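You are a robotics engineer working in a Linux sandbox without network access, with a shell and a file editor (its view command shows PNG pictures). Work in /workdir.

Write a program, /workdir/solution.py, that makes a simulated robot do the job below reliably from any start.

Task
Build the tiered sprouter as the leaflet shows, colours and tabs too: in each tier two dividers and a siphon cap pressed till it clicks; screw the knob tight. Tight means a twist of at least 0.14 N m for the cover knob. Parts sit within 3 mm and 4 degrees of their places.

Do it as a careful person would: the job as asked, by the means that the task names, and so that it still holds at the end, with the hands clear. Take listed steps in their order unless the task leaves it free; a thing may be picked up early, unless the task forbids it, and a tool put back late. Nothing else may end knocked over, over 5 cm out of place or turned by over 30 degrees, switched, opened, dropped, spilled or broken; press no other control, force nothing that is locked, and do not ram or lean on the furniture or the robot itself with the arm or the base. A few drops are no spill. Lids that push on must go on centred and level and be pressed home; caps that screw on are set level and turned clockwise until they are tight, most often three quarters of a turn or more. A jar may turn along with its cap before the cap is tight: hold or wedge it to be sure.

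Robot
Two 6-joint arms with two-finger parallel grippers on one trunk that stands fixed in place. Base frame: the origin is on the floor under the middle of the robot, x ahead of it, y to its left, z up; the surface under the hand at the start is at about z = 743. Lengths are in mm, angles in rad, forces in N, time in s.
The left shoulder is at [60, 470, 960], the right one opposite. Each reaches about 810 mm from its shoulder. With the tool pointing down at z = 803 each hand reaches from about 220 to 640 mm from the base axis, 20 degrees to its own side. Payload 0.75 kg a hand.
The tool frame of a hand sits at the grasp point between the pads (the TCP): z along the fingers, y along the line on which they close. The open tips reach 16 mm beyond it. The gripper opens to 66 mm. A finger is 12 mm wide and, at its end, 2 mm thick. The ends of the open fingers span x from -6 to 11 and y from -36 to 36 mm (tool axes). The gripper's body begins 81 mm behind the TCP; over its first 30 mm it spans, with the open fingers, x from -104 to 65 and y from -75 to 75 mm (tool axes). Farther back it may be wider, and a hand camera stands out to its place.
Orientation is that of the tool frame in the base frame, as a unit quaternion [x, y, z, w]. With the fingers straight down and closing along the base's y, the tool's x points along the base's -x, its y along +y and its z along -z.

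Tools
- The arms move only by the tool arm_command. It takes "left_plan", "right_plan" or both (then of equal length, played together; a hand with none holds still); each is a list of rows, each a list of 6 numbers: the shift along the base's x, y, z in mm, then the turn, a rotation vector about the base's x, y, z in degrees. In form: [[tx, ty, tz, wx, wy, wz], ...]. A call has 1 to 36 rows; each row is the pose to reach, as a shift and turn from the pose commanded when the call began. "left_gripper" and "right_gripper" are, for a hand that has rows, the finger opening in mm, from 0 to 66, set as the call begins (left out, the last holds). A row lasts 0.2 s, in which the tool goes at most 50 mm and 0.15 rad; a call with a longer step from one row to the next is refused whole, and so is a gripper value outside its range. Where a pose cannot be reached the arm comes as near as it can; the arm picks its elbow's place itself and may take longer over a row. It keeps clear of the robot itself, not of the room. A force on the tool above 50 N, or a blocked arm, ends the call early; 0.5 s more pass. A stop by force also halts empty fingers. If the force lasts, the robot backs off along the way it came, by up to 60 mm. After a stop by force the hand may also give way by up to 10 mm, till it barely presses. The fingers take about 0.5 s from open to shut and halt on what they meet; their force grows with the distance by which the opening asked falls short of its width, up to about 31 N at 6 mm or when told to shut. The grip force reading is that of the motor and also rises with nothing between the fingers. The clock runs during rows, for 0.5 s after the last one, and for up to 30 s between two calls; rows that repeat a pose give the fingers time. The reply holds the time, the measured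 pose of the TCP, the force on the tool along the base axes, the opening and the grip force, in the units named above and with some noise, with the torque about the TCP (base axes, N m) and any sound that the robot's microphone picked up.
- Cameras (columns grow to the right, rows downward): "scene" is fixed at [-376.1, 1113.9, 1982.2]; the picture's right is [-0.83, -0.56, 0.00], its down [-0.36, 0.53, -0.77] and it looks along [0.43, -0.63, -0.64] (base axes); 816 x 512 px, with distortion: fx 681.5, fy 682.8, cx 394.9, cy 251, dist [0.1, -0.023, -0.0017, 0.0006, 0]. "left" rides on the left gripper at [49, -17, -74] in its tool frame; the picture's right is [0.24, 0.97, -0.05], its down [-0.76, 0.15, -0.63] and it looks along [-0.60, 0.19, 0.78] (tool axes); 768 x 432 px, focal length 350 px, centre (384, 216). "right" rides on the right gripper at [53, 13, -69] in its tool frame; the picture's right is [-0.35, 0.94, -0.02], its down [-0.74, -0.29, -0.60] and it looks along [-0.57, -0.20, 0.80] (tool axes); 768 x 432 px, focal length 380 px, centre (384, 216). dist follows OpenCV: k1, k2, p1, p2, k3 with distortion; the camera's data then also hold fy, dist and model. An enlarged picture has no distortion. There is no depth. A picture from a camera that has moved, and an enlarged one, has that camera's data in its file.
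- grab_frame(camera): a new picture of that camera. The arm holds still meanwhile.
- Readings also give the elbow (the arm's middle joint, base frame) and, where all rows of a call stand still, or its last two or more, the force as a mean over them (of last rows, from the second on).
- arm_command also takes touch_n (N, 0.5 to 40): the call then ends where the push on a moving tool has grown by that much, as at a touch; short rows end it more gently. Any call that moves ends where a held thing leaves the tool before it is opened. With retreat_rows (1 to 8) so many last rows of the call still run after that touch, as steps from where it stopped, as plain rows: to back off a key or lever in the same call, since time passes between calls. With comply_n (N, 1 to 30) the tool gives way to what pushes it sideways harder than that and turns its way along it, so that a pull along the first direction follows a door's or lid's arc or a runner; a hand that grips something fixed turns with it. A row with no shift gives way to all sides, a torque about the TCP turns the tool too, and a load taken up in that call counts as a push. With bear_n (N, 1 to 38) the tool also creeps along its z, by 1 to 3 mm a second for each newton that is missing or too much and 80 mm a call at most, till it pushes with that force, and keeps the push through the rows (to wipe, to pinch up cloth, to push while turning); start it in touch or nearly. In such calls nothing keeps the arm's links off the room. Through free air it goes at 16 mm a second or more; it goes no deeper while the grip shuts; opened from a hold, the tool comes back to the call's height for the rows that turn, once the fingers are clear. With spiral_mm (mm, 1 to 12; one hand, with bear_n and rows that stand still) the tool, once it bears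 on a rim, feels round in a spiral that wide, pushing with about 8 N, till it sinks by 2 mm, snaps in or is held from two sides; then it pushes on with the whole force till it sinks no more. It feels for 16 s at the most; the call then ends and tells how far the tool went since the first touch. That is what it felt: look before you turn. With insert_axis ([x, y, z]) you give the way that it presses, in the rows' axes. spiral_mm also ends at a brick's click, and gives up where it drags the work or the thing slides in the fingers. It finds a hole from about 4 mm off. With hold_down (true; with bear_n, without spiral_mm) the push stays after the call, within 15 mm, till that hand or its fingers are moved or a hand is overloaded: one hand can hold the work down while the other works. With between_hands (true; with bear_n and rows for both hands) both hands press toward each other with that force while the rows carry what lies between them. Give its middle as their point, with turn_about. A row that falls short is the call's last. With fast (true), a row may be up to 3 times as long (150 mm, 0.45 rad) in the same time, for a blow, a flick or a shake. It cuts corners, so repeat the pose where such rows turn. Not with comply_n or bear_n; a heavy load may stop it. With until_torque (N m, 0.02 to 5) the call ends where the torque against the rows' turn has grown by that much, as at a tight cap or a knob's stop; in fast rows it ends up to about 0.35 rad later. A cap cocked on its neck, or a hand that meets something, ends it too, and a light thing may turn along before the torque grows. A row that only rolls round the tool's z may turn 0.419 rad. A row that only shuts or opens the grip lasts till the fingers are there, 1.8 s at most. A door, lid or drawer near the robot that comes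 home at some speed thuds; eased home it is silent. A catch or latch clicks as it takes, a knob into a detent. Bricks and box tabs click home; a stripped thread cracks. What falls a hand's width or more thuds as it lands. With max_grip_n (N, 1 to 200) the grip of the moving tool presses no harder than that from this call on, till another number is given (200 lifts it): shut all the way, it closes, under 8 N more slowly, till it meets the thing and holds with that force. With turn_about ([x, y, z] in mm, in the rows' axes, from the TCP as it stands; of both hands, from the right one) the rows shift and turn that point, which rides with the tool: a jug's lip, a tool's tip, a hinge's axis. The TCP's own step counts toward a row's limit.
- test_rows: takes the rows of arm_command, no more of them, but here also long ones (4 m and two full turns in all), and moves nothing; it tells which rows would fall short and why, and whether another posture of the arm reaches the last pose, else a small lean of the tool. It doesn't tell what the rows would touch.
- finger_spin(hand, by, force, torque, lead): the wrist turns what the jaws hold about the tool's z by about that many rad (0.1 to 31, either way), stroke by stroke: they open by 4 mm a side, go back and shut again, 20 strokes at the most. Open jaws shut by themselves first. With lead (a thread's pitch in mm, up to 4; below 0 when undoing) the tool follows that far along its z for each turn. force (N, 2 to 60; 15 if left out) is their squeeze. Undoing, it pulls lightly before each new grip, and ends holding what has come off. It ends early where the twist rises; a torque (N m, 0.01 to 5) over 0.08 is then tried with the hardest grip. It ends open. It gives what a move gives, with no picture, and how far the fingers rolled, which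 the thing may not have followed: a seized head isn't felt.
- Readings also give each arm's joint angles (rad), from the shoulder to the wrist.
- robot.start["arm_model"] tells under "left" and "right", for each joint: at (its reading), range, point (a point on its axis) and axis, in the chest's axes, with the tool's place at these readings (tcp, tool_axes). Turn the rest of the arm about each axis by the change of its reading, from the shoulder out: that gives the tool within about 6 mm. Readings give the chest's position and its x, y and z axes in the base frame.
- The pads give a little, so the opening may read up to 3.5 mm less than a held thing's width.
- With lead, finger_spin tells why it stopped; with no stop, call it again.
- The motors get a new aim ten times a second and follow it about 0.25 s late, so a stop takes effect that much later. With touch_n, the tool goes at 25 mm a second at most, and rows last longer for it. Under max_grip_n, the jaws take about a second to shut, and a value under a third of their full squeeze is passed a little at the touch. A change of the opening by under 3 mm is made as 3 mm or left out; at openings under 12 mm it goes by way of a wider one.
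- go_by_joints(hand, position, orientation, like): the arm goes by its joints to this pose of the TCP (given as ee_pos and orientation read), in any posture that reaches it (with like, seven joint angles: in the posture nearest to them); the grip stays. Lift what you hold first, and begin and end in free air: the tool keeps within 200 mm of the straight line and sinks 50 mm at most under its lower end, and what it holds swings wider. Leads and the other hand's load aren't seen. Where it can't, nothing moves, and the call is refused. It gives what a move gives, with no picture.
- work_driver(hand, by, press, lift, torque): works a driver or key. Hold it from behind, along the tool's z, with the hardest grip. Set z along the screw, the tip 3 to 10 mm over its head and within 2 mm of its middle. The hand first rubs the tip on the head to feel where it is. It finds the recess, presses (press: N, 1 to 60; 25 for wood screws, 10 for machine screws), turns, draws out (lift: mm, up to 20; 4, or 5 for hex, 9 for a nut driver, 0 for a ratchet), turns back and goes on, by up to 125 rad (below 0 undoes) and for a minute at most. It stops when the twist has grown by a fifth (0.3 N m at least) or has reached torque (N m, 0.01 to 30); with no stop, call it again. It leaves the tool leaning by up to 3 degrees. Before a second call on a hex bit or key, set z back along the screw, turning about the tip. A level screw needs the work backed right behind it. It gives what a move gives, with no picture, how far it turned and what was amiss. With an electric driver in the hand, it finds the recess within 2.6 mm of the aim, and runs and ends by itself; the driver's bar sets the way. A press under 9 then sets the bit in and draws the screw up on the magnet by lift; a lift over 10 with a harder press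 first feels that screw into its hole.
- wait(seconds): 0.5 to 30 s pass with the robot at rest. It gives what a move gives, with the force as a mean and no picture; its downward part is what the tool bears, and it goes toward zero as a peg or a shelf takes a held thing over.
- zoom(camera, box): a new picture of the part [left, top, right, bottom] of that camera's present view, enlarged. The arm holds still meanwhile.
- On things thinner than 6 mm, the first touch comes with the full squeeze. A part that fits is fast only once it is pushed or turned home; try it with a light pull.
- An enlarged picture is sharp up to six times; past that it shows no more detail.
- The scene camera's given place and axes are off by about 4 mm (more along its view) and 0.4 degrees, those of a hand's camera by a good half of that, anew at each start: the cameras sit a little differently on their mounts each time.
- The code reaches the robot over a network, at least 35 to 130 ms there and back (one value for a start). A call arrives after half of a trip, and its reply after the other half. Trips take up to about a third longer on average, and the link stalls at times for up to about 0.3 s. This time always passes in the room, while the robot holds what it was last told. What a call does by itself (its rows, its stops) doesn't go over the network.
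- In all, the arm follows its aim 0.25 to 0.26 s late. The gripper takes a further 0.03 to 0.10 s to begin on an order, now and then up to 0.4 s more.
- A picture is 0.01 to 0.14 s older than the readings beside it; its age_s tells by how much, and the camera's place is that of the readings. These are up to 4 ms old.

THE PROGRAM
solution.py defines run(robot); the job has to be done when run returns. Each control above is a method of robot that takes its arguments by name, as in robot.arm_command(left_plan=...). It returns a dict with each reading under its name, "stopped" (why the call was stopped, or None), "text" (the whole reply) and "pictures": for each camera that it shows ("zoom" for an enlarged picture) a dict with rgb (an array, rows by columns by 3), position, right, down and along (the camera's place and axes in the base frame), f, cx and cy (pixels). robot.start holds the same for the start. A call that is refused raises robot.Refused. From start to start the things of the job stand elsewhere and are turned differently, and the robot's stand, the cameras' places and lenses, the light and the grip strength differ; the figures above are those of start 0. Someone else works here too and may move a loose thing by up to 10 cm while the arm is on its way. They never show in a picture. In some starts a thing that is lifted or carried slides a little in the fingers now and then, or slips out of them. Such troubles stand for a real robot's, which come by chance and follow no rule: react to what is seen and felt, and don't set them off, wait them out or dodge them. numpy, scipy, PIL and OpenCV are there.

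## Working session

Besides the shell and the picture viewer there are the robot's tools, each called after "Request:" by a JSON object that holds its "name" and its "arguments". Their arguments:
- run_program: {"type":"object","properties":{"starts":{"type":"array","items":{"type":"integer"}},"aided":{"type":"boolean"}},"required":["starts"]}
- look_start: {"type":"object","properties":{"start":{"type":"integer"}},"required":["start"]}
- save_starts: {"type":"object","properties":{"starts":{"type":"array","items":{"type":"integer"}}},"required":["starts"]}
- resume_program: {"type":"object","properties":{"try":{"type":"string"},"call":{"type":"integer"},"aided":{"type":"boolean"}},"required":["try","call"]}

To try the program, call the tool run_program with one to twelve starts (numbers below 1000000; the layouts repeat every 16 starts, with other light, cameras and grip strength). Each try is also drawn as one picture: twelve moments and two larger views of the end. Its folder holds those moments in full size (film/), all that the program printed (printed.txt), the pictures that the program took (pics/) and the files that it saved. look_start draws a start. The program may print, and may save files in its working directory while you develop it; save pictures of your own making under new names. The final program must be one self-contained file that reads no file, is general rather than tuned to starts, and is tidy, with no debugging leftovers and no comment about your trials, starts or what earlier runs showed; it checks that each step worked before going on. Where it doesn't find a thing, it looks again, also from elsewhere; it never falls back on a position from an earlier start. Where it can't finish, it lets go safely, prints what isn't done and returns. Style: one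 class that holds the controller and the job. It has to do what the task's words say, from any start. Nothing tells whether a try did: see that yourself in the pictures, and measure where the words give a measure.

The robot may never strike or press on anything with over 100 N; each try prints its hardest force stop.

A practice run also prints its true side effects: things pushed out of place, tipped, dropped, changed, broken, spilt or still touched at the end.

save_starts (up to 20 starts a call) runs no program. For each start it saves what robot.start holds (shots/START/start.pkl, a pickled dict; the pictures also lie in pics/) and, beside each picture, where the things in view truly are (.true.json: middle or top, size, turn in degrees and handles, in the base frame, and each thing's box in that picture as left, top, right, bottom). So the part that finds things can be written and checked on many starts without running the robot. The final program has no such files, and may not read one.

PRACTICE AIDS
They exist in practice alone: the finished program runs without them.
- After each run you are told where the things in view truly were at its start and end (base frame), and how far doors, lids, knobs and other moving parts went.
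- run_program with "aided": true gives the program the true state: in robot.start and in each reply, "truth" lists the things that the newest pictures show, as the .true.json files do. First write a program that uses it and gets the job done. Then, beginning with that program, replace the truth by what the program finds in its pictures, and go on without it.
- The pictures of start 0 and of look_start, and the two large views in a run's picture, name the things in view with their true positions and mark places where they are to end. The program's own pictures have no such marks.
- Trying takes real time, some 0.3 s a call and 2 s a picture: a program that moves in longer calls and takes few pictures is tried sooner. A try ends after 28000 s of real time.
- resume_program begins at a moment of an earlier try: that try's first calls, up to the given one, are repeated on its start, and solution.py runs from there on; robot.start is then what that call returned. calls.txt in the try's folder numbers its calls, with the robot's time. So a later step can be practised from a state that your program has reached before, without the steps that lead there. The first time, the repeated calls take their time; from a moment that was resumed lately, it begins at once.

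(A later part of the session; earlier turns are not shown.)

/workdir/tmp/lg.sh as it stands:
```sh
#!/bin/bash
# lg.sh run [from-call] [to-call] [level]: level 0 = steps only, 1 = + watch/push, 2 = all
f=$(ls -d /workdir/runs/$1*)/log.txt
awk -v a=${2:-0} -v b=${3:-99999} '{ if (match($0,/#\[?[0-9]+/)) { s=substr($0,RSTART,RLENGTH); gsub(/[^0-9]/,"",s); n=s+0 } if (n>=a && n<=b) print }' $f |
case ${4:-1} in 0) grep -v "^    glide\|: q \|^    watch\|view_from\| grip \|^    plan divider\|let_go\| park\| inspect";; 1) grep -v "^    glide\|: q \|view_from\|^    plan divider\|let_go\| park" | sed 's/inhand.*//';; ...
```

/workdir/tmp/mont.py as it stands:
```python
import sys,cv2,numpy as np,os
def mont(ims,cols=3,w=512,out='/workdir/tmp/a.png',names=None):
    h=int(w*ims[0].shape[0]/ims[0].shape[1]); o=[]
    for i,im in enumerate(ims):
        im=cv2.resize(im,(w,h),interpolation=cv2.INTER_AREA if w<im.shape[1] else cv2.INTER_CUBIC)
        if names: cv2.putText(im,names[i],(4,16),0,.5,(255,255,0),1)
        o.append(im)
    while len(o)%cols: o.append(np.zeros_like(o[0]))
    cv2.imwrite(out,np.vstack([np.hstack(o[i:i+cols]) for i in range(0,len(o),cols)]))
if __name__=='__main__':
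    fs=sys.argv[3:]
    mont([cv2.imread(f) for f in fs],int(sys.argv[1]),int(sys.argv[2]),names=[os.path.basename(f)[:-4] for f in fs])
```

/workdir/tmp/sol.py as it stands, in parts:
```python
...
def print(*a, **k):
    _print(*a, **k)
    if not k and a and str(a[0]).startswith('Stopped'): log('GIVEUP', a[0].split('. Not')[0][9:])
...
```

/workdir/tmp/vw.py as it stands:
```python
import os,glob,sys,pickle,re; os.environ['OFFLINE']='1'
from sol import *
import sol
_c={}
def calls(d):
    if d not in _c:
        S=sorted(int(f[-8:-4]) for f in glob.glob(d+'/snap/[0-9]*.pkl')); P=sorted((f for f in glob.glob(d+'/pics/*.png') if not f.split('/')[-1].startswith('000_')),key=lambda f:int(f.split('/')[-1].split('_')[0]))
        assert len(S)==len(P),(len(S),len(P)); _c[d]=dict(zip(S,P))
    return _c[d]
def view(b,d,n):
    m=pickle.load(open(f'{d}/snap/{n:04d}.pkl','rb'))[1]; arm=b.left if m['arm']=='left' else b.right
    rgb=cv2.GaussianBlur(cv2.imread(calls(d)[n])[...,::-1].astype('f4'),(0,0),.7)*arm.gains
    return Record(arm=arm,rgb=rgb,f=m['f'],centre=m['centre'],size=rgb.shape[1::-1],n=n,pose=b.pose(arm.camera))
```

```bash
cd /workdir && cat dev/p2.py
```

```text
MAP_LOW, MAP_HIGH, MAP_CELL = np.array([160., -600.]), np.array([800., 620.]), 4.
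CELLS = np.dstack(np.meshgrid(*map(np.arange, MAP_LOW, MAP_HIGH, [MAP_CELL] * 2), indexing='ij'))
TABLE, BOARD = 1, 2
FORECOURT = block((0, 430), (-700, 700), (0,))[:, :2]
MIDDLE_PLACES = [(400, 220), (400, -240), (420, 10), (540, 220), (540, -220), (310, 250), (310, -270), (330, -10),
                 (580, -10)]
LEFT_PLACES = [(340, 390), (560, 370), (230, 430), (680, 300), (470, 520), (300, 170), (450, 330)]
RIGHT_PLACES = [(430, -410), (560, -390), (320, -450), (450, -540), (450, -300)]
WANDER = np.array([1.2, 1.2, 1.2, .005, .005, .005])
FEELERS = np.array([(0, 0), (0, 0), (0, 1), (0, -1), (1, 0), (-1, 0), (0, 0), (1.2, 1.2), (-1.2, -1.2), (1.2, -1.2),
                    (-1.2, 1.2)])
ROLL, TIGHT = 2.65, .14
SKID = np.array([1, 1, 0, 0, 0, .01])
GRASP = np.array([1.5, .3, 2, .025, .04, .01])
SLIDE = np.array([.4, .03, .4, .002, .015, .002])


class Builder:
    """Finds the parts, plans the moves and builds the sprouter."""

    def __init__(self, robot):
        self.robot = robot
        self.state, self.covariance = np.zeros(0), np.zeros((0, 0))
        self.unknowns([.05])
        self.table = self.node(None, shift(z=743), (0, 0, 9, 0, 0, 0))
        self.board = self.node(self.table, shift(z=8.2), (0, 0, .5, 0, 0, 0))
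        self.left, self.right = self.arms = [self.new_arm(name) for name in SHOULDERS]
        self.base = self.part('base', BASE, 'white')
        self.tiers = [self.part(f'{colour} tier', TIER, colour) for colour in ('green', 'yellow', 'orange')]
        self.cover = self.part('cover', COVER, 'white')
        self.dividers = [self.part(f'divider {n}', DIVIDER, 'white') for n in range(1, 7)]
        self.caps = [self.part(f'siphon cap {n}', CAP, 'red') for n in range(1, 4)]
        self.knob = self.part('knob', KNOB, 'greenish')
        self.fallen = self.part('fallen divider', FALLEN, 'white')
        self.large = [*self.tiers, self.cover, self.base]
        self.parts = [*self.large, *self.dividers, *self.caps, self.knob]
        self.ground_votes = np.zeros((3, *CELLS.shape[:2]))
        self.area = block((420, 430), (-200, 200), (0,))[:, :2]
        self.reply, self.doubt, self.album, self.sounds = robot.start, 1., [], ''
        self.read(robot.start)

    # ------------------------------------------------------------ what is known

    def unknowns(self, deviations):
        """Adds entries to the filter's state and returns their indices."""
        at = np.arange(len(deviations)) + len(self.state)
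        self.state = np.pad(self.state, (0, len(at)))
        self.covariance = np.pad(self.covariance, (0, len(at)))
        self.covariance[at, at] = np.square(deviations)
        return at

    def node(self, parent, home, deviations=(0,) * 6, name=None, **traits):
        """A frame that rides on its parent: at its home, but for six entries of the state."""
        at = self.unknowns(deviations)
        return Record(name=name or f'frame {at[0]}', parent=parent, home=home, at=at, **traits)

    def part(self, name, model, tone):
        return self.node(self.table, np.eye(4), name=name, model=model, tone=tone, sized=True, known=False,
                         checked=False, votes=0., disturbed=False, doubted=False, fitted=False, missed=0, fumbles=0)

    def new_arm(self, name):
        start, picture = self.robot.start, self.robot.start['pictures'][name]
        tool = rigid(Rotation.from_quat(start[f'{name}_orientation']).as_matrix(), start[f'{name}_ee_pos'])
        mount = inv(tool) @ rigid(np.transpose([picture[k] for k in ('right', 'down', 'along')]), picture['position'])
        ray = unit(TIP - mount[:3, 3])
        side = unit(np.cross((0, 1, 0), ray))
        arm = self.node(None, np.eye(4), WANDER, name, shoulder=SHOULDERS[name], joints=None, aim=None, held=None,
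                        bound_for=[], parked=False, adrift=False,
                        bias=np.zeros((2, 6)), opening=OPEN, width=OPEN, force=np.zeros(3), f=picture['f'],
                        gains=colour_gains([picture['rgb']]),
                        gaze=rigid(np.transpose([side, np.cross(ray, side), ray]), mount[:3, 3]))
        arm.errors = self.unknowns([.015, .015, .02, .05, .05, .05] + [0, .01, .01, .005, .005, 0] + [8, 8, 8])
        arm.camera = self.node(arm, mount, (1.8, 1.8, 2.2, .003, .003, .003))
        arm.fingers = {side: self.node(arm, np.eye(4), (.3, .2, .3, 0, 0, 0), model=model, tone='black', sized=False)
                       for side, model in FINGERS.items()}
        arm.body = self.node(arm, np.eye(4), model=gripper_body(mount), sized=False)
        return arm

    def size(self, thing=None):
        """The parts' size against the nominal one."""
        return 1 + self.state[0] if thing is None or thing.sized else 1.

    def sized(self, poses):
        poses = np.array(poses)
        poses[..., :3, 3] *= self.size()
        return poses

    def frame(self, node):
        """A node's pose in the room, and the twist that each entry of the state gives it."""
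        outer, motion = np.eye(4), np.zeros((6, len(self.state)))
        if node.parent:
            outer, motion = self.frame(node.parent)
        elif node in self.arms:
            offsets, sag, stand = np.split(self.state[node.errors], [6, 12])
            frames = links(node.shoulder + stand, node.joints + offsets + sag * node.load)
            outer, columns = frames[-1], joint_twists(frames)
            motion[:, node.errors] = np.c_[columns, columns * node.load, np.eye(6, 3)]
        pose = outer @ nudged(node.home, self.state[node.at])
        motion[:3, node.at[:3]] = outer[:3, :3]
        motion[:, node.at[3:]] = twists(outer[:3, :3].T, pose[:3, 3])
        return pose, motion

    def pose(self, node):
        return self.frame(node)[0]

    def placing(self, thing, pose=None):
        """Takes the model's points into the room."""
        return (self.pose(thing) if pose is None else pose) @ np.diag([self.size(thing)] * 3 + [1])

    def middle(self, thing, pose=None):
        return apply(self.placing(thing, pose), (0, 0, thing.model.height / 2))

    def level(self, surface):
        return self.pose(surface)[Z, 3]

    def put(self, thing, parent, pose, deviations, pivot=None):
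        """From now on the thing rides on the parent, about at this pose."""
        thing.parent, thing.home, thing.known = parent, inv(self.pose(parent)) @ pose, True
        self.state[thing.at] = self.covariance[thing.at] = self.covariance[:, thing.at] = 0
        self.loosen(thing, deviations, pivot)

    def loosen(self, thing, deviations, pivot=None):
        """The thing may have shifted, and turned about the pivot or its middle, by so much (in its parent's axes)."""
        pivot = self.middle(thing) if pivot is None else pivot
        lever = (self.pose(thing)[:3, 3] - pivot) @ self.pose(thing.parent)[:3, :3]
        spread = np.eye(6)
        spread[:3, 3:] = np.cross(np.eye(3), lever).T
        spread *= deviations
        self.covariance[np.ix_(thing.at, thing.at)] += spread @ spread.T

    def anchor(self, thing, camera):
        """The thing's place on the ground was taken from the camera's, so it shares the errors of that."""
        (pose, own), (eye, motion) = self.frame(thing), self.frame(camera)
        slopes = at_point(own - motion, self.middle(thing))
        ray = pose[:3, 3] - eye[:3, 3]
        slopes = np.vstack([slopes[:2] - np.outer(ray[:2] / ray[Z], slopes[Z]), slopes[5]])
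        at, mixing = thing.at[[X, Y, 5]], np.eye(len(self.state))
        mixing[at] = 2 * mixing[at] - np.linalg.solve(slopes[:, at], slopes)
        self.covariance = mixing @ self.covariance @ mixing.T

    def remember(self, thing):
        return self.state.copy(), self.covariance.copy(), thing.parent, thing.home, getattr(thing, 'known', True)

    def recall(self, thing, memory):
        state, covariance, thing.parent, thing.home, thing.known = memory
        self.state, self.covariance = state.copy(), covariance.copy()

    def known(self, things=None):
        return [thing for thing in ([*self.parts, self.fallen] if things is None else things) if thing.known]

    # ------------------------------------------------------------ seeing

    def look(self, arm, things=(), margin=15.):
        """A picture of the arm's camera, enlarged round the things."""
        view = Record(arm=arm, reply=self.reply, pose=self.pose(arm.camera), f=arm.f, centre=np.array([384., 216.]),
                      size=(768, 432))
        box = None
        if things:
            pixels, local = project(view, np.vstack([apply(self.placing(t), t.model.corners) for t in things]))
            pad = margin * view.f / np.maximum(local[:, 2:], 30)
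            low, high = np.clip([(pixels - pad).min(0), (pixels + pad).max(0)], 0, view.size)
            half = view.centre * max(.2, *((high - low) / view.size))
            middle = np.clip((low + high) / 2, half, view.size - half)
            if half[0] < 350:
                box = np.rint([*(middle - half), *(middle + half)]).astype(int).tolist()
        reply = self.robot.zoom(camera=arm.name, box=box) if box else self.robot.grab_frame(camera=arm.name)
        picture = reply['pictures']['zoom' if box else arm.name]
        view.rgb = cv2.GaussianBlur(np.asarray(picture['rgb'], 'f4'), (0, 0), .7) * arm.gains
        view.f, view.size = picture['f'], view.rgb.shape[1::-1]
        view.centre = np.array([picture['cx'], picture['cy']]) - .5
        return view

    def occluders(self, view):
        fingers = [finger for arm in self.arms for finger in arm.fingers.values()]
        return [*self.known(), *fingers, self.other(view.arm).body]

    def in_sight(self, view, points, but=None):
        """Which points of the room lie in the picture with nothing known in front of them."""
        view.pose = self.pose(view.arm.camera)
        eye = view.pose[:3, 3]
        pixels, local = project(view, points)
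        seen = in_picture(view, pixels) & (local[:, Z] > 10)
        rays = unit(points - eye)
        for other in self.occluders(view):
            placing = self.placing(other)
            passing = norm(np.cross(rays[seen], placing[:3, 3] - eye), axis=1)
            if other is not but and (passing < 1.5 * other.model.radius).any():
                seen[seen] = ~hidden_by(other.model, apply(inv(placing), points[seen]), apply(inv(placing), eye))
        return seen

    def sight(self, view, thing):
        """The points of the thing's edges that the view should show."""
        placing, edges = self.placing(thing), thing.model.edges
        eye = apply(inv(placing), self.pose(view.arm.camera)[:3, 3])
        points, directions, numbers = edge_points(thing.model, eye, view.f, 6)
        seen = self.in_sight(view, apply(placing, points), None if thing.sized else thing)
        sure, convex = np.array([(edge.sure, edge.convex) for edge in edges])[numbers].T
        tones = np.array([edge.tone or thing.tone for edge in edges])[numbers]
        loose = thing.parent in (self.table, self.board)
        if thing.model is DIVIDER and not loose:
            sure = convex
        if thing.model in (CAP, KNOB) and not loose:
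            tones[convex] = 'ruddy' if thing.model is CAP else 'dark'
        if thing.model is TIER and loose:
            facing = abs((np.cross(directions, (0, 0, 1)) * unit(eye - points)).sum(1))
            sure &= (facing > .45) | (points[:, Z] > TIER.height - 2)
        backed = hidden_by(thing.model, points, 2 * points - eye)
        useless = np.where(backed, convex, np.isin(tones, ('light', 'crease')))
        sure, seen = sure & ~useless, seen & ~useless
        pixels, onward = (project(view, apply(placing, p[seen]))[0] for p in (points, points + .1 * directions))
        return Record(view=view, thing=thing, points=points[seen], pixels=pixels, numbers=numbers[seen],
                      normals=unit(onward - pixels)[:, ::-1] * (-1, 1), sure=sure[seen], share=seen[sure].mean(),
                      tones=tones[seen])

    def slopes(self, sight):
        """How far the sight's points now lie along their normals, how that changes with the state, and px per mm."""
        view, size = sight.view, self.size(sight.thing)
        (pose, own), (view.pose, camera) = self.frame(sight.thing), self.frame(view.arm.camera)
        places = apply(pose, sight.points * size)
        pixels, local = project(view, places)
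        scale = view.f / np.maximum(local[:, Z], 1)
        pull = np.c_[sight.normals, -(sight.normals * (pixels - view.centre)).sum(1) / view.f]
        pull = pull * scale[:, None] @ view.pose[:3, :3].T
        slopes = np.c_[pull, np.cross(places, pull)] @ (own - camera)
        slopes[:, 0] = sight.thing.sized * (pull * (places - pose[:3, 3])).sum(1) / size
        return ((pixels - sight.pixels) * sight.normals).sum(1), slopes, scale

    def match(self, sight, most):
        """Notes the likeliest edges near each point of a sight, as far out as it may be wrong."""
        slopes = self.slopes(sight)[1][::4]
        doubt = np.sqrt(((slopes @ self.covariance) * slopes).sum(1).max())
        sight.reach = int(min(most, 3 * doubt + 7)) // 2 * 2
        evidence, places = edge_evidence(sight.view.rgb, sight.pixels, sight.normals, sight.tones, sight.reach)
        evidence[~sight.sure] *= most < 10
        sight.slide = sight.normals @ best_slide(evidence, sight.normals, sight.reach) if most > 20 else 0
        best = np.argsort(-evidence, 1)[:, :5]
        sight.evidence, sight.places = np.take_along_axis(evidence, best, 1), np.take_along_axis(places, best, 1)

    def fit(self, thing, views, guess=0):
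        """Updates the filter so that the thing's model lies on the views' edges, and tells how well it does."""
        prior, self.state = self.state, self.state + guess
        for most in (48, 16, 8, 4):
            sights = [sight for sight in (self.sight(view, thing) for view in views) if sight.sure.sum() > 7]
            if not sights:
                return Record(quality=0., score=0., share=0., surprise=0., sights=[])
            for sight in sights:
                self.match(sight, most)
            for step, narrowing in enumerate((3, 4, 5, 6.5)):
                normal, pull = 0, 0
                for sight in sights:
                    moved, slopes, scale = self.slopes(sight)
                    blur = np.hypot(max(sight.reach / narrowing, .9), .12 * scale)
                    misses = sight.places - moved[:, None]
                    offsets = misses - np.reshape(sight.slide, (-1, 1)) * (step == 0)
                    odds = sight.evidence * np.exp(-.5 * (offsets / blur[:, None]) ** 2)
                    total = odds.sum(1)
                    sight.weights = 1.12 * total / (total + .12)
                    variance = self.doubt ** 2 + blur ** 2 / 2 + (.25 * scale) ** 2
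                    trust = sight.weights * min(1, 70 / len(total)) / variance
                    normal = normal + slopes.T @ (slopes * trust[:, None])
                    pull = pull + slopes.T @ (trust * (odds * misses).sum(1) / (total + 1e-9))
                used = np.flatnonzero(np.diag(normal))
                square = np.ix_(used, used)
                gain = inv(np.eye(len(used)) + normal[square] @ self.covariance[square])
                force = gain @ (pull + normal @ (self.state - prior))[used]
                self.state = prior + self.covariance[:, used] @ force
        surprise = force @ self.covariance[square] @ force
        shrunk = self.covariance - self.covariance[:, used] @ gain @ normal[square] @ self.covariance[used]
        self.covariance = (shrunk + shrunk.T) / 2
        counts = np.array([min(sight.sure.sum(), 60) for sight in sights]) + 1e-9
        supports = [support(sight.weights[sight.sure], sight.normals[sight.sure]) for sight in sights]
        return Record(quality=np.average(supports, weights=counts), surprise=surprise, sights=sights,
                      score=np.mean(np.concatenate([sight.weights for sight in sights])),
                      share=max(sight.share for sight in sights))

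    def track(self, thing, views, slack=None, least=.6, guess=0):
        """Looks for the thing close to where it is thought to be. Nothing is learnt unless it is found."""
        memory = self.remember(thing)
        if slack is not None:
            self.loosen(thing, slack, apply(self.pose(thing.parent), TIP) if thing.parent in self.arms else None)
        result = self.fit(thing, views, guess)
        found = max(result.quality, result.score - .2) > least and result.surprise < 30
        if not found:
            self.recall(thing, memory)
        return found

    def track_held(self, thing, views, slack=1.):
        """Tracks a thing in the fingers, also if it has slid down or swung between them."""
        if self.track(thing, views, slack * SLIDE, .6):
            return True
        arm, memory, results = thing.parent, self.remember(thing), []
        tips = self.pose(arm) @ shift(*TIP)
        down = unit(-tips[Z, :3] * (1, 0, 1))
        slides = product(shift(*np.outer(down, (0, 6, 12, 18))), turn(Y, (0, -.2, .2)))
        for pose in tips @ slides @ inv(tips) @ self.pose(thing):
            self.put(thing, arm, pose, GRASP * 1.5, tips[:3, 3])
            result = self.fit(thing, views)
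            results.append(((result.quality + result.score) / 2 - result.surprise / 200, self.remember(thing)))
            self.recall(thing, memory)
        quality, memory = max(results, key=lambda result: result[0])
        if quality > .5:
            self.recall(thing, memory)
        return quality > .5

    def relocate(self, thing, view, radius=70.):
        """Tracks a thing that the view may show farther from its place than a fit reaches."""
        stance = shift(z=(self.level(thing) - self.level(self.resting(thing)[0])) / self.size())
        for found in self.spot(view, thing, stance, self.middle(thing), radius)[:1]:
            (pose, own), camera = self.frame(thing), self.frame(view.arm.camera)[1]
            miss = min((change_between(pose, found @ twin) for twin in BOTH_WAYS), key=lambda miss: abs(miss[5]))
            slopes = at_point(own - camera, pose[:3, 3])
            spread = slopes @ self.covariance @ slopes.T + np.diag(np.square((3, 3, 6, .2, .2, .05)))
            return self.track(thing, [view], least=.72, guess=self.covariance @ slopes.T @ np.linalg.solve(spread, miss))
        return None

    def resting(self, thing):
        """The surface on which a loose thing is expected, and by how much its height and its lean may differ."""
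        if thing.model.twins is None:
            return self.board, 6., .25 if thing.model is KNOB else .05
        if thing is self.base:
            return self.table, .5, .002
        if thing is self.fallen:
            return self.board, 14., .25
        return (self.board, 7., .06) if thing.disturbed else (self.board, .5, .002)

    def try_poses(self, thing, view, poses, slack=4., least=.7, share=.45):
        """Fits a loose thing from each of the poses and keeps the best fit, if it is good. Returns the good fits."""
        memory, results = self.remember(thing), []
        surface, rise, tipped = self.resting(thing)
        for pose in poses:
            self.put(thing, surface, pose, (slack, slack, rise, tipped, tipped, min(slack / thing.model.radius, .25)))
            self.anchor(thing, view.arm.camera)
            result = self.fit(thing, [view])
            result.memory, result.pose = self.remember(thing), self.pose(thing)
            self.recall(thing, memory)
            if min(result.quality, result.score + .2) > least and result.surprise < 30 and result.share > share:
                results.append(result)
        results.sort(key=lambda result: -result.score)
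        if results:
            self.recall(thing, results[0].memory)
        return results

    def uncovered(self, view, but=None):
        """Mask of the pixels that show neither a finger nor a known thing."""
        view.pose = self.pose(view.arm.camera)
        mask = np.ones(view.size[::-1], 'u1')
        for thing in self.occluders(view):
            if thing is not but and not (but is self.fallen and thing.model is TIER):
                placing = self.placing(thing)
                for solid in thing.model.solids:
                    pixels, local = project(view, apply(placing, solid))
                    if local[:, Z].min() > 0 or thing.parent is view.arm:
                        fill_hull(mask, pixels, 0)
        return cv2.erode(mask, np.ones((5, 5)))

    def likeness(self, view, thing, free):
        """For each pixel: from 1 where it looks like the thing to -1 where it doesn't. White counts by contrast."""
        sure, level = tone_measures(view.rgb, thing.tone)
        width = int(14 * view.f / (view.pose[Z, 3] - self.level(self.board))) | 1
        if thing.model is DIVIDER:
            sure = sure * ramp(cv2.morphologyEx(level, cv2.MORPH_TOPHAT, np.ones((width, width))), .08, .3)
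        elif thing.tone == 'white':
            nearby, count = (cv2.blur(image.astype('f4'), (3 * width // 2,) * 2) for image in (level * free, free))
            sure = sure * ramp(level - nearby / (count + 1e-6), -.04, .04)
        return (2 * sure - 1) * free

    def spot(self, view, thing, stance, near=None, radius=150.):
        """Poses, best first, in which the thing would explain a patch of the view, resting in this stance."""
        model, cell, ground = thing.model, thing.model.cell, self.level(self.resting(thing)[0])
        likeness = self.likeness(view, thing, self.uncovered(view, thing))
        eye = view.pose[:3, 3]
        near, radius = (eye[:2], 1.5 * (eye[Z] - ground)) if near is None else (near[:2], radius)
        low, high = np.maximum(near - radius, MAP_LOW), np.minimum(near + radius, MAP_HIGH)
        if (high - low).min() < 20:
            return []
        yaws = model.yaws[:1] if model.twins is None and abs(stance[Z, Z]) > .9 else model.yaws
        turned = turn(Z, yaws) @ self.sized(stance)
        solids = [apply(self.placing(thing, turned), solid) for solid in model.ridges or model.solids]
        z = ground + max(solid[..., Z].max() for solid in solids)
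        half, tile = int((1.15 * model.radius + 1.3 * min(model.height, 30)) / cell), int(100 / cell)
        flat = from_above(view, cv2.blur(likeness, (2, 2)), low - half * cell, high + half * cell, cell, z)
        scores, which = np.zeros((2, len(flat) - 2 * half, flat.shape[1] - 2 * half))
        for i, j in np.mgrid[:len(scores):tile, :scores.shape[1]:tile].reshape(2, -1).T:
            patch = flat[i:i + tile + 2 * half, j:j + tile + 2 * half]
            place = np.array([*(low + cell * (np.array([i, j]) + np.array(patch.shape) / 2 - half)), ground])
            for k in range(len(yaws)):
                inside = np.zeros((2 * half + 1,) * 2, 'f4')
                for solid in solids:
                    rays = solid[k] + place - eye
                    shadow = (eye + rays * ((z - eye[Z]) / rays[:, 2:]) - place)[:, :2]
                    fill_hull(inside, shadow[:, ::-1] / cell + half, 1)
                if (patch > 0).sum() < .3 * inside.sum():
                    break
                rim = cv2.dilate(inside, np.ones((7, 7))) - inside
                score = cv2.matchTemplate(patch, .6 * inside / inside.sum() - .4 * rim / rim.sum(), cv2.TM_CCORR)
                here = np.s_[i:i + tile, j:j + tile]
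                which[here][score > scores[here]] = k
                scores[here] = np.maximum(score, scores[here])
        poses = []
        while scores.max() > .33 and len(poses) < 9:
            peak = np.unravel_index(scores.argmax(), scores.shape)
            k = int(which[peak])
            poses.append(shift(*(low + cell * np.array(peak)), ground) @ turned[k])
            footprint = np.vstack([solid[k] for solid in solids])[:, None] * 1.5 + circle(4, 0, count=6)
            fill_hull(scores, (footprint.reshape(-1, 3)[:, :2] / cell + peak)[:, ::-1], 0)
        return poses

    def discover(self, view, things, near=None, radius=150.):
        """Looks all over the view for those of the things that aren't known."""
        for kind in {(thing.model.name, thing.tone): thing for thing in things if not thing.known}.values():
            missing = [t for t in things if t.model is kind.model and t.tone == kind.tone and not t.known]
            poses = [pose for stance in kind.model.stances for pose in self.spot(view, kind, stance, near, radius)]
            failures = 0
            while missing and poses and failures < 3:
                close = [norm(self.middle(kind, pose) - self.middle(kind, poses[0])) < 12 for pose in poses]
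                rivals = [pose for pose, is_close in zip(poses, close) if is_close]
                poses = [pose for pose, is_close in zip(poses, close) if not is_close]
                if self.try_poses(missing[0], view, rivals, share=.6 if kind.tone == 'white' else .5):
                    missing.pop(0)
                else:
                    failures += 1

    def map_ground(self, view):
        """Notes where the view shows bare table, bare board or something else."""
        free = self.uncovered(view)
        z = self.level(self.table) + 4
        rgb = from_above(view, cv2.blur(view.rgb, (3, 3)), MAP_LOW, MAP_HIGH, MAP_CELL, z) + 1
        distance = norm(CELLS - view.pose[:2, 3], axis=2) / (view.pose[Z, 3] - z)
        seen = (from_above(view, free, MAP_LOW, MAP_HIGH, MAP_CELL, z) > .99) & (distance < 1.4)
        warmth = np.log(rgb[..., 0] / rgb[..., 2])
        inner = seen & (CELLS[..., X] > 340) & (self.beyond(CELLS) < 60)
        if inner.sum() < 500:
            return
        grey = np.median(rgb[inner & (warmth < np.percentile(warmth[inner], 5) + .12)], 0)
        warmth -= np.log(grey[0] / grey[2])
        light = rgb.sum(2) / grey.sum()
        kind = np.where((abs(warmth) < .16) & (light > .55) & (light < 1.5), TABLE,
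                        np.where((warmth > .2) & (warmth < .9) & (light > .8), BOARD, 0))
        for k, votes in enumerate(self.ground_votes):
            votes += (seen & (kind == k)) / (1 + distance ** 2)
```

```bash
cd /workdir && python3 - <<'E'
import sys; sys.path.insert(0,'tmp')
import os; os.chdir('tmp')
from vw import *
c=calls('../runs/047_start59'); print([c[n] for n in (623,625,627,629,631)])
os.system('cd ..; python3 tmp/mont.py 3 512 '+' '.join(c[n][3:] for n in (623,625,627,629,631))+' runs/047_start57/ov/0521.jpg runs/047_start57/ov/0522.jpg runs/047_start57/ov/0547.jpg runs/047_start57/ov/0548.jpg runs/047_start56/ov/0509.jpg runs/047_start56/ov/0516.jpg runs/047_start56/ov/0518.jpg')
E
```

```text
['../runs/047_start59/pics/676_zoom.png', '../runs/047_start59/pics/678_zoom.png', '../runs/047_start59/pics/680_zoom.png', '../runs/047_start59/pics/682_zoom.png', '../runs/047_start59/pics/684_left.png']
```

View /workdir/tmp/a.png

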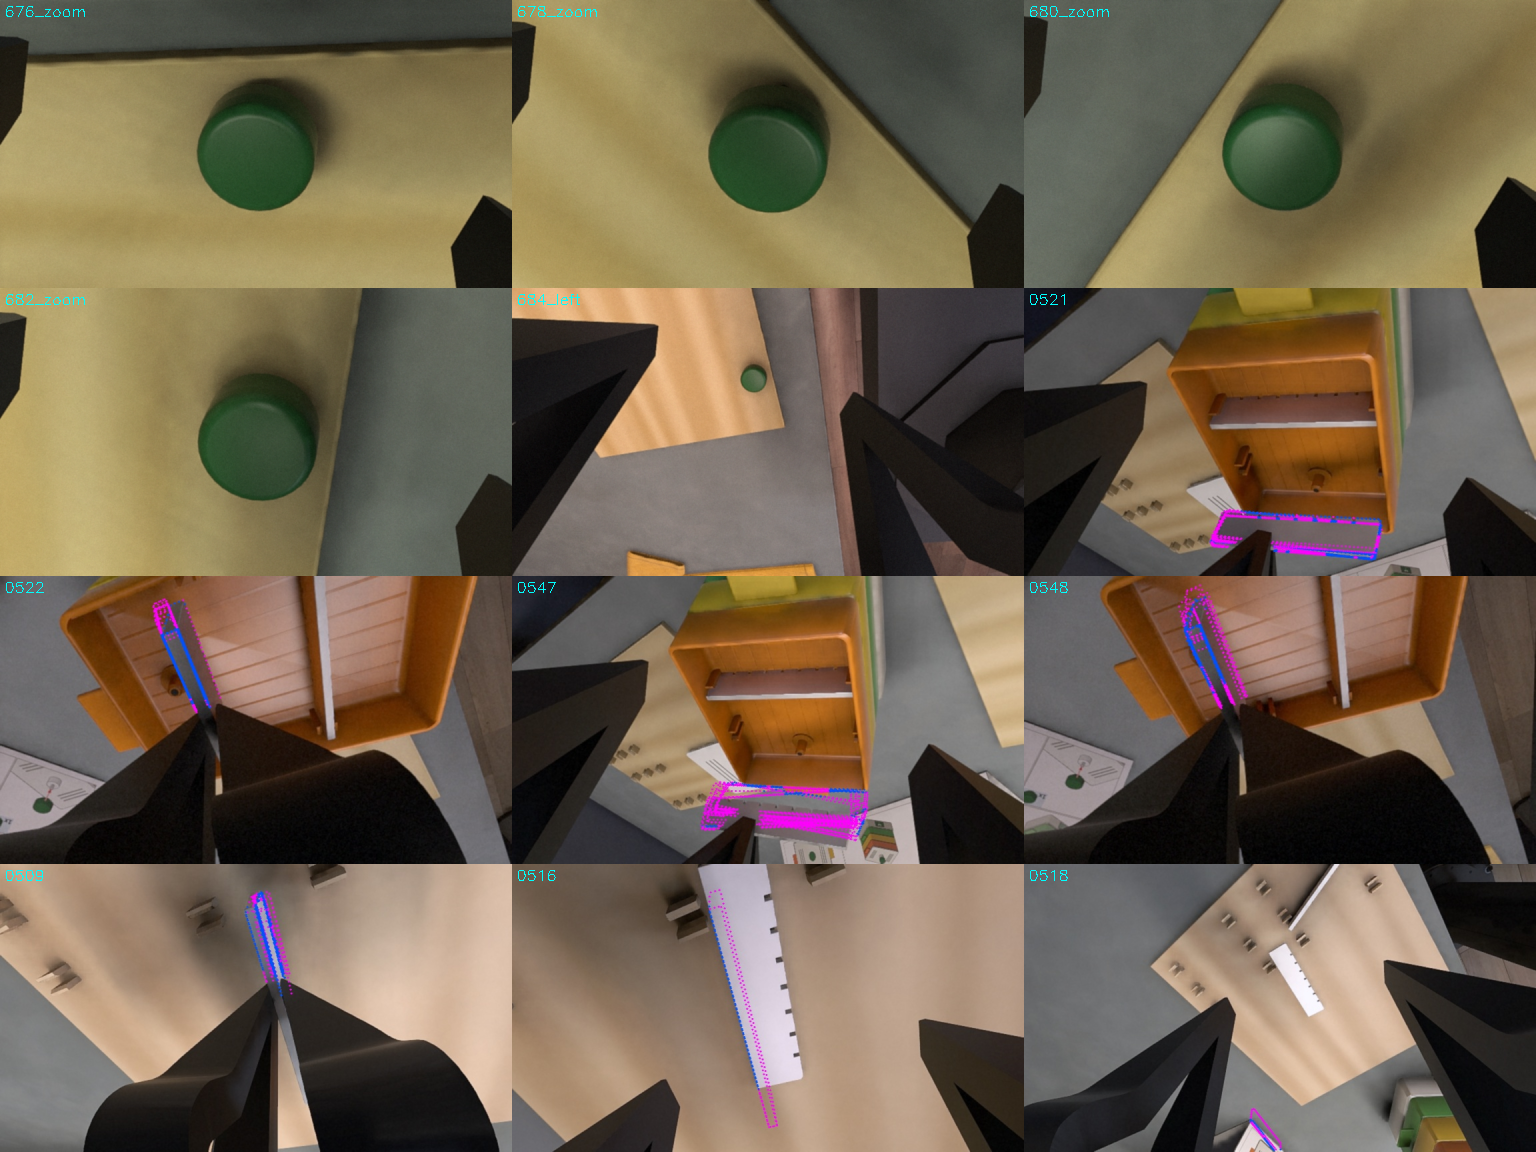

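```bash
cd /workdir && W=190 tmp/lg.sh 047_start56 499 516 2 | head -40; grep -E "plan divider" runs/047_start40/log.txt | cut -c1-150 | tail -22
```

```text
#499 t=783 add . orange tier [-24.0, 0.0, 8.0]
    plan divider 2 None
    plan divider 3 None
#499 t=783 restage ['divider 2', 'divider 3']
    plan divider 2: right cost 2.5 tilts 0 0 w 4.1 goal [ 504. -276.  749.] lean 0 yaw 90 cpu 0.0
    plan divider 3: right cost 2.2 tilts 0 0 w 4.1 goal [ 460. -256.  749.] lean 0 yaw 180 cpu 0.0
#499 t=783 pick .
  #[501] r divider 3: q 0.95 sc 0.96 sh 1.00 su 0 at [ 376. -386.  762.] err [10.1  5.8 -0.1] yaw 0.6 tilt 0.0/0
    glide x2 off [-0.6 -0.1 -1. ] [0.2 0.1 0.2] F [1.9 0.5 0.7] w 16.8
  #[504] r divider 3: q 0.92 sc 0.94 sh 1.00 su 0 at [ 376. -386.  762.] err [10.3  5.8 -0. ] yaw 0.7 tilt 0.0/0
    glide x1 off [0.2 0.2 1. ] [0.2 0.4 0. ] F [0.9 0.4 3.7] w 16.8
    #506 grip (0,) w 3.0 N 33.0 F [ 0.9 -1.2  4.2]
    glide x1 off [-0.4 -0.5 -0.7] [ 0.1 -0.6  0.2] F [ 3.1  1.9 -4.4] w 3.0
#507 t=796 set_down . [460.0, -256.0, 749.0]
  #[509] r divider 3: q 0.57 sc 0.60 sh 0.39 su 0 at [ 458. -258.  779.] err [8.3 8.4 0.9] yaw 0.5 tilt 0.5/0
  searched  #[509] r divider 3: q 0.93 sc 0.81 sh 0.46 su 36 at [ 460. -252.  748.] err [ 10.   13.6 -30.3] yaw 0.2 tilt 8.6/0
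    glide x1 off [-2.6 -1.4 -1.7] [-0.3  0.3 -0. ] F [-6.4 -2.7  0.9] w 3.0
    glide x1 off [-0.7 -0.7 -0.4] [0.2 0.  0.2] F [-4.9 -1.8  0.8] w 3.0
#511 t=805 let_go . frame 7 [460.0, -256.0, 749.0] [3.0, 3.0, 0.5, 0.0, 0.0, 0.05]
    #513 grip ((17.136680885434078),) w 17.0 N 0.0 F [-1.   0.5 -0.5]
    glide x1 off [-2.  -0.4 -0.6] [0.  0.2 0.2] F [ 0.1  1.2 -3.8] w 17.0
    #515 grip (66.0,) w 66.0 N 0.1 F [ 2.4  1.4 -3.2]
  #[516] r divider 3: q 0.23 sc 0.38 sh 1.00 su 22 at [ 474. -258.  762.] err [17.5 16.7  9.8] yaw -61.8 tilt 0.0/90
#516 t=810 lose divider 3
  #516 set_down FAILED
#516 t=810 search ['divider 3'] .
#516 t=810 view_from right [460.0, -256.0, 749.48] 330 68
    plan divider 6: right cost 2.4 tilts 8 8 w 4.1 goal [359.  74. 786.] lean 0 yaw 150 cpu 0.0
    plan divider 1: right cost 2.5 tilts 8 8 w 4.1 goal [401.  48. 786.] lean 0 yaw 150 cpu 0.0
    plan divider 2: right cost 2.4 tilts 16 16 w 4.1 goal [401.  48. 786.] lean 0 yaw 150 cpu 0.0
    plan divider 3: right cost 2.4 tilts 16 16 w 4.1 goal [401.  48. 786.] lean 0 yaw 150 cpu 0.0
    plan divider 4: right cost 2.5 tilts 8 8 w 4.1 goal [401.  48. 786.] lean 0 yaw 150 cpu 0.0
    plan divider 5: right cost 2.4 tilts 16 16 w 4.1 goal [401.  48. 786.] lean 0 yaw 150 cpu 0.0
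    plan divider 1: right cost 3.0 tilts 8 8 w 4.1 goal [402.  47. 822.] lean 0 yaw 150 cpu 0.0
    plan divider 2: right cost 2.4 tilts 16 16 w 4.1 goal [402.  47. 822.] lean 0 yaw 150 cpu 0.0
    plan divider 3: right cost 2.4 tilts 16 16 w 4.1 goal [402.  47. 822.] lean 0 yaw 150 cpu 0.0
    plan divider 4: right cost 3.0 tilts 8 8 w 4.1 goal [402.  47. 822.] lean 0 yaw 150 cpu 0.0
    plan divider 1: right cost 3.1 tilts 8 8 w 4.1 goal [359.  73. 822.] lean 0 yaw 150 cpu 0.0
    plan divider 2: right cost 2.4 tilts 16 16 w 4.1 goal [359.  73. 822.] lean 0 yaw 150 cpu 0.0
    plan divider 4: right cost 3.1 tilts 8 8 w 4.1 goal [359.  73. 822.] lean 0 yaw 150 cpu 0.0
    plan divider 1 None
    plan divider 4 None
    plan divider 1: right cost 2.6 tilts 0 0 w 4.1 goal [ 512. -276.  750.] lean 0 yaw 90 cpu 0.0
    plan divider 4: right cost 2.6 tilts 0 0 w 4.1 goal [ 512. -276.  750.] lean 0 yaw 90 cpu 0.0
    plan divider 1 None
    plan divider 4: right cost 2.5 tilts 16 16 w 4.1 goal [360.  74. 858.] lean 0 yaw 150 cpu 0.0
    plan divider 1 None
    plan divider 1: right cost 2.6 tilts 0 0 w 4.1 goal [ 512. -276.  750.] lean 0 yaw 90 cpu 0.0
    plan divider 1: right cost 2.5 tilts 16 16 w 4.1 goal [400.  48. 858.] lean 0 yaw 151 cpu 0.0
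```

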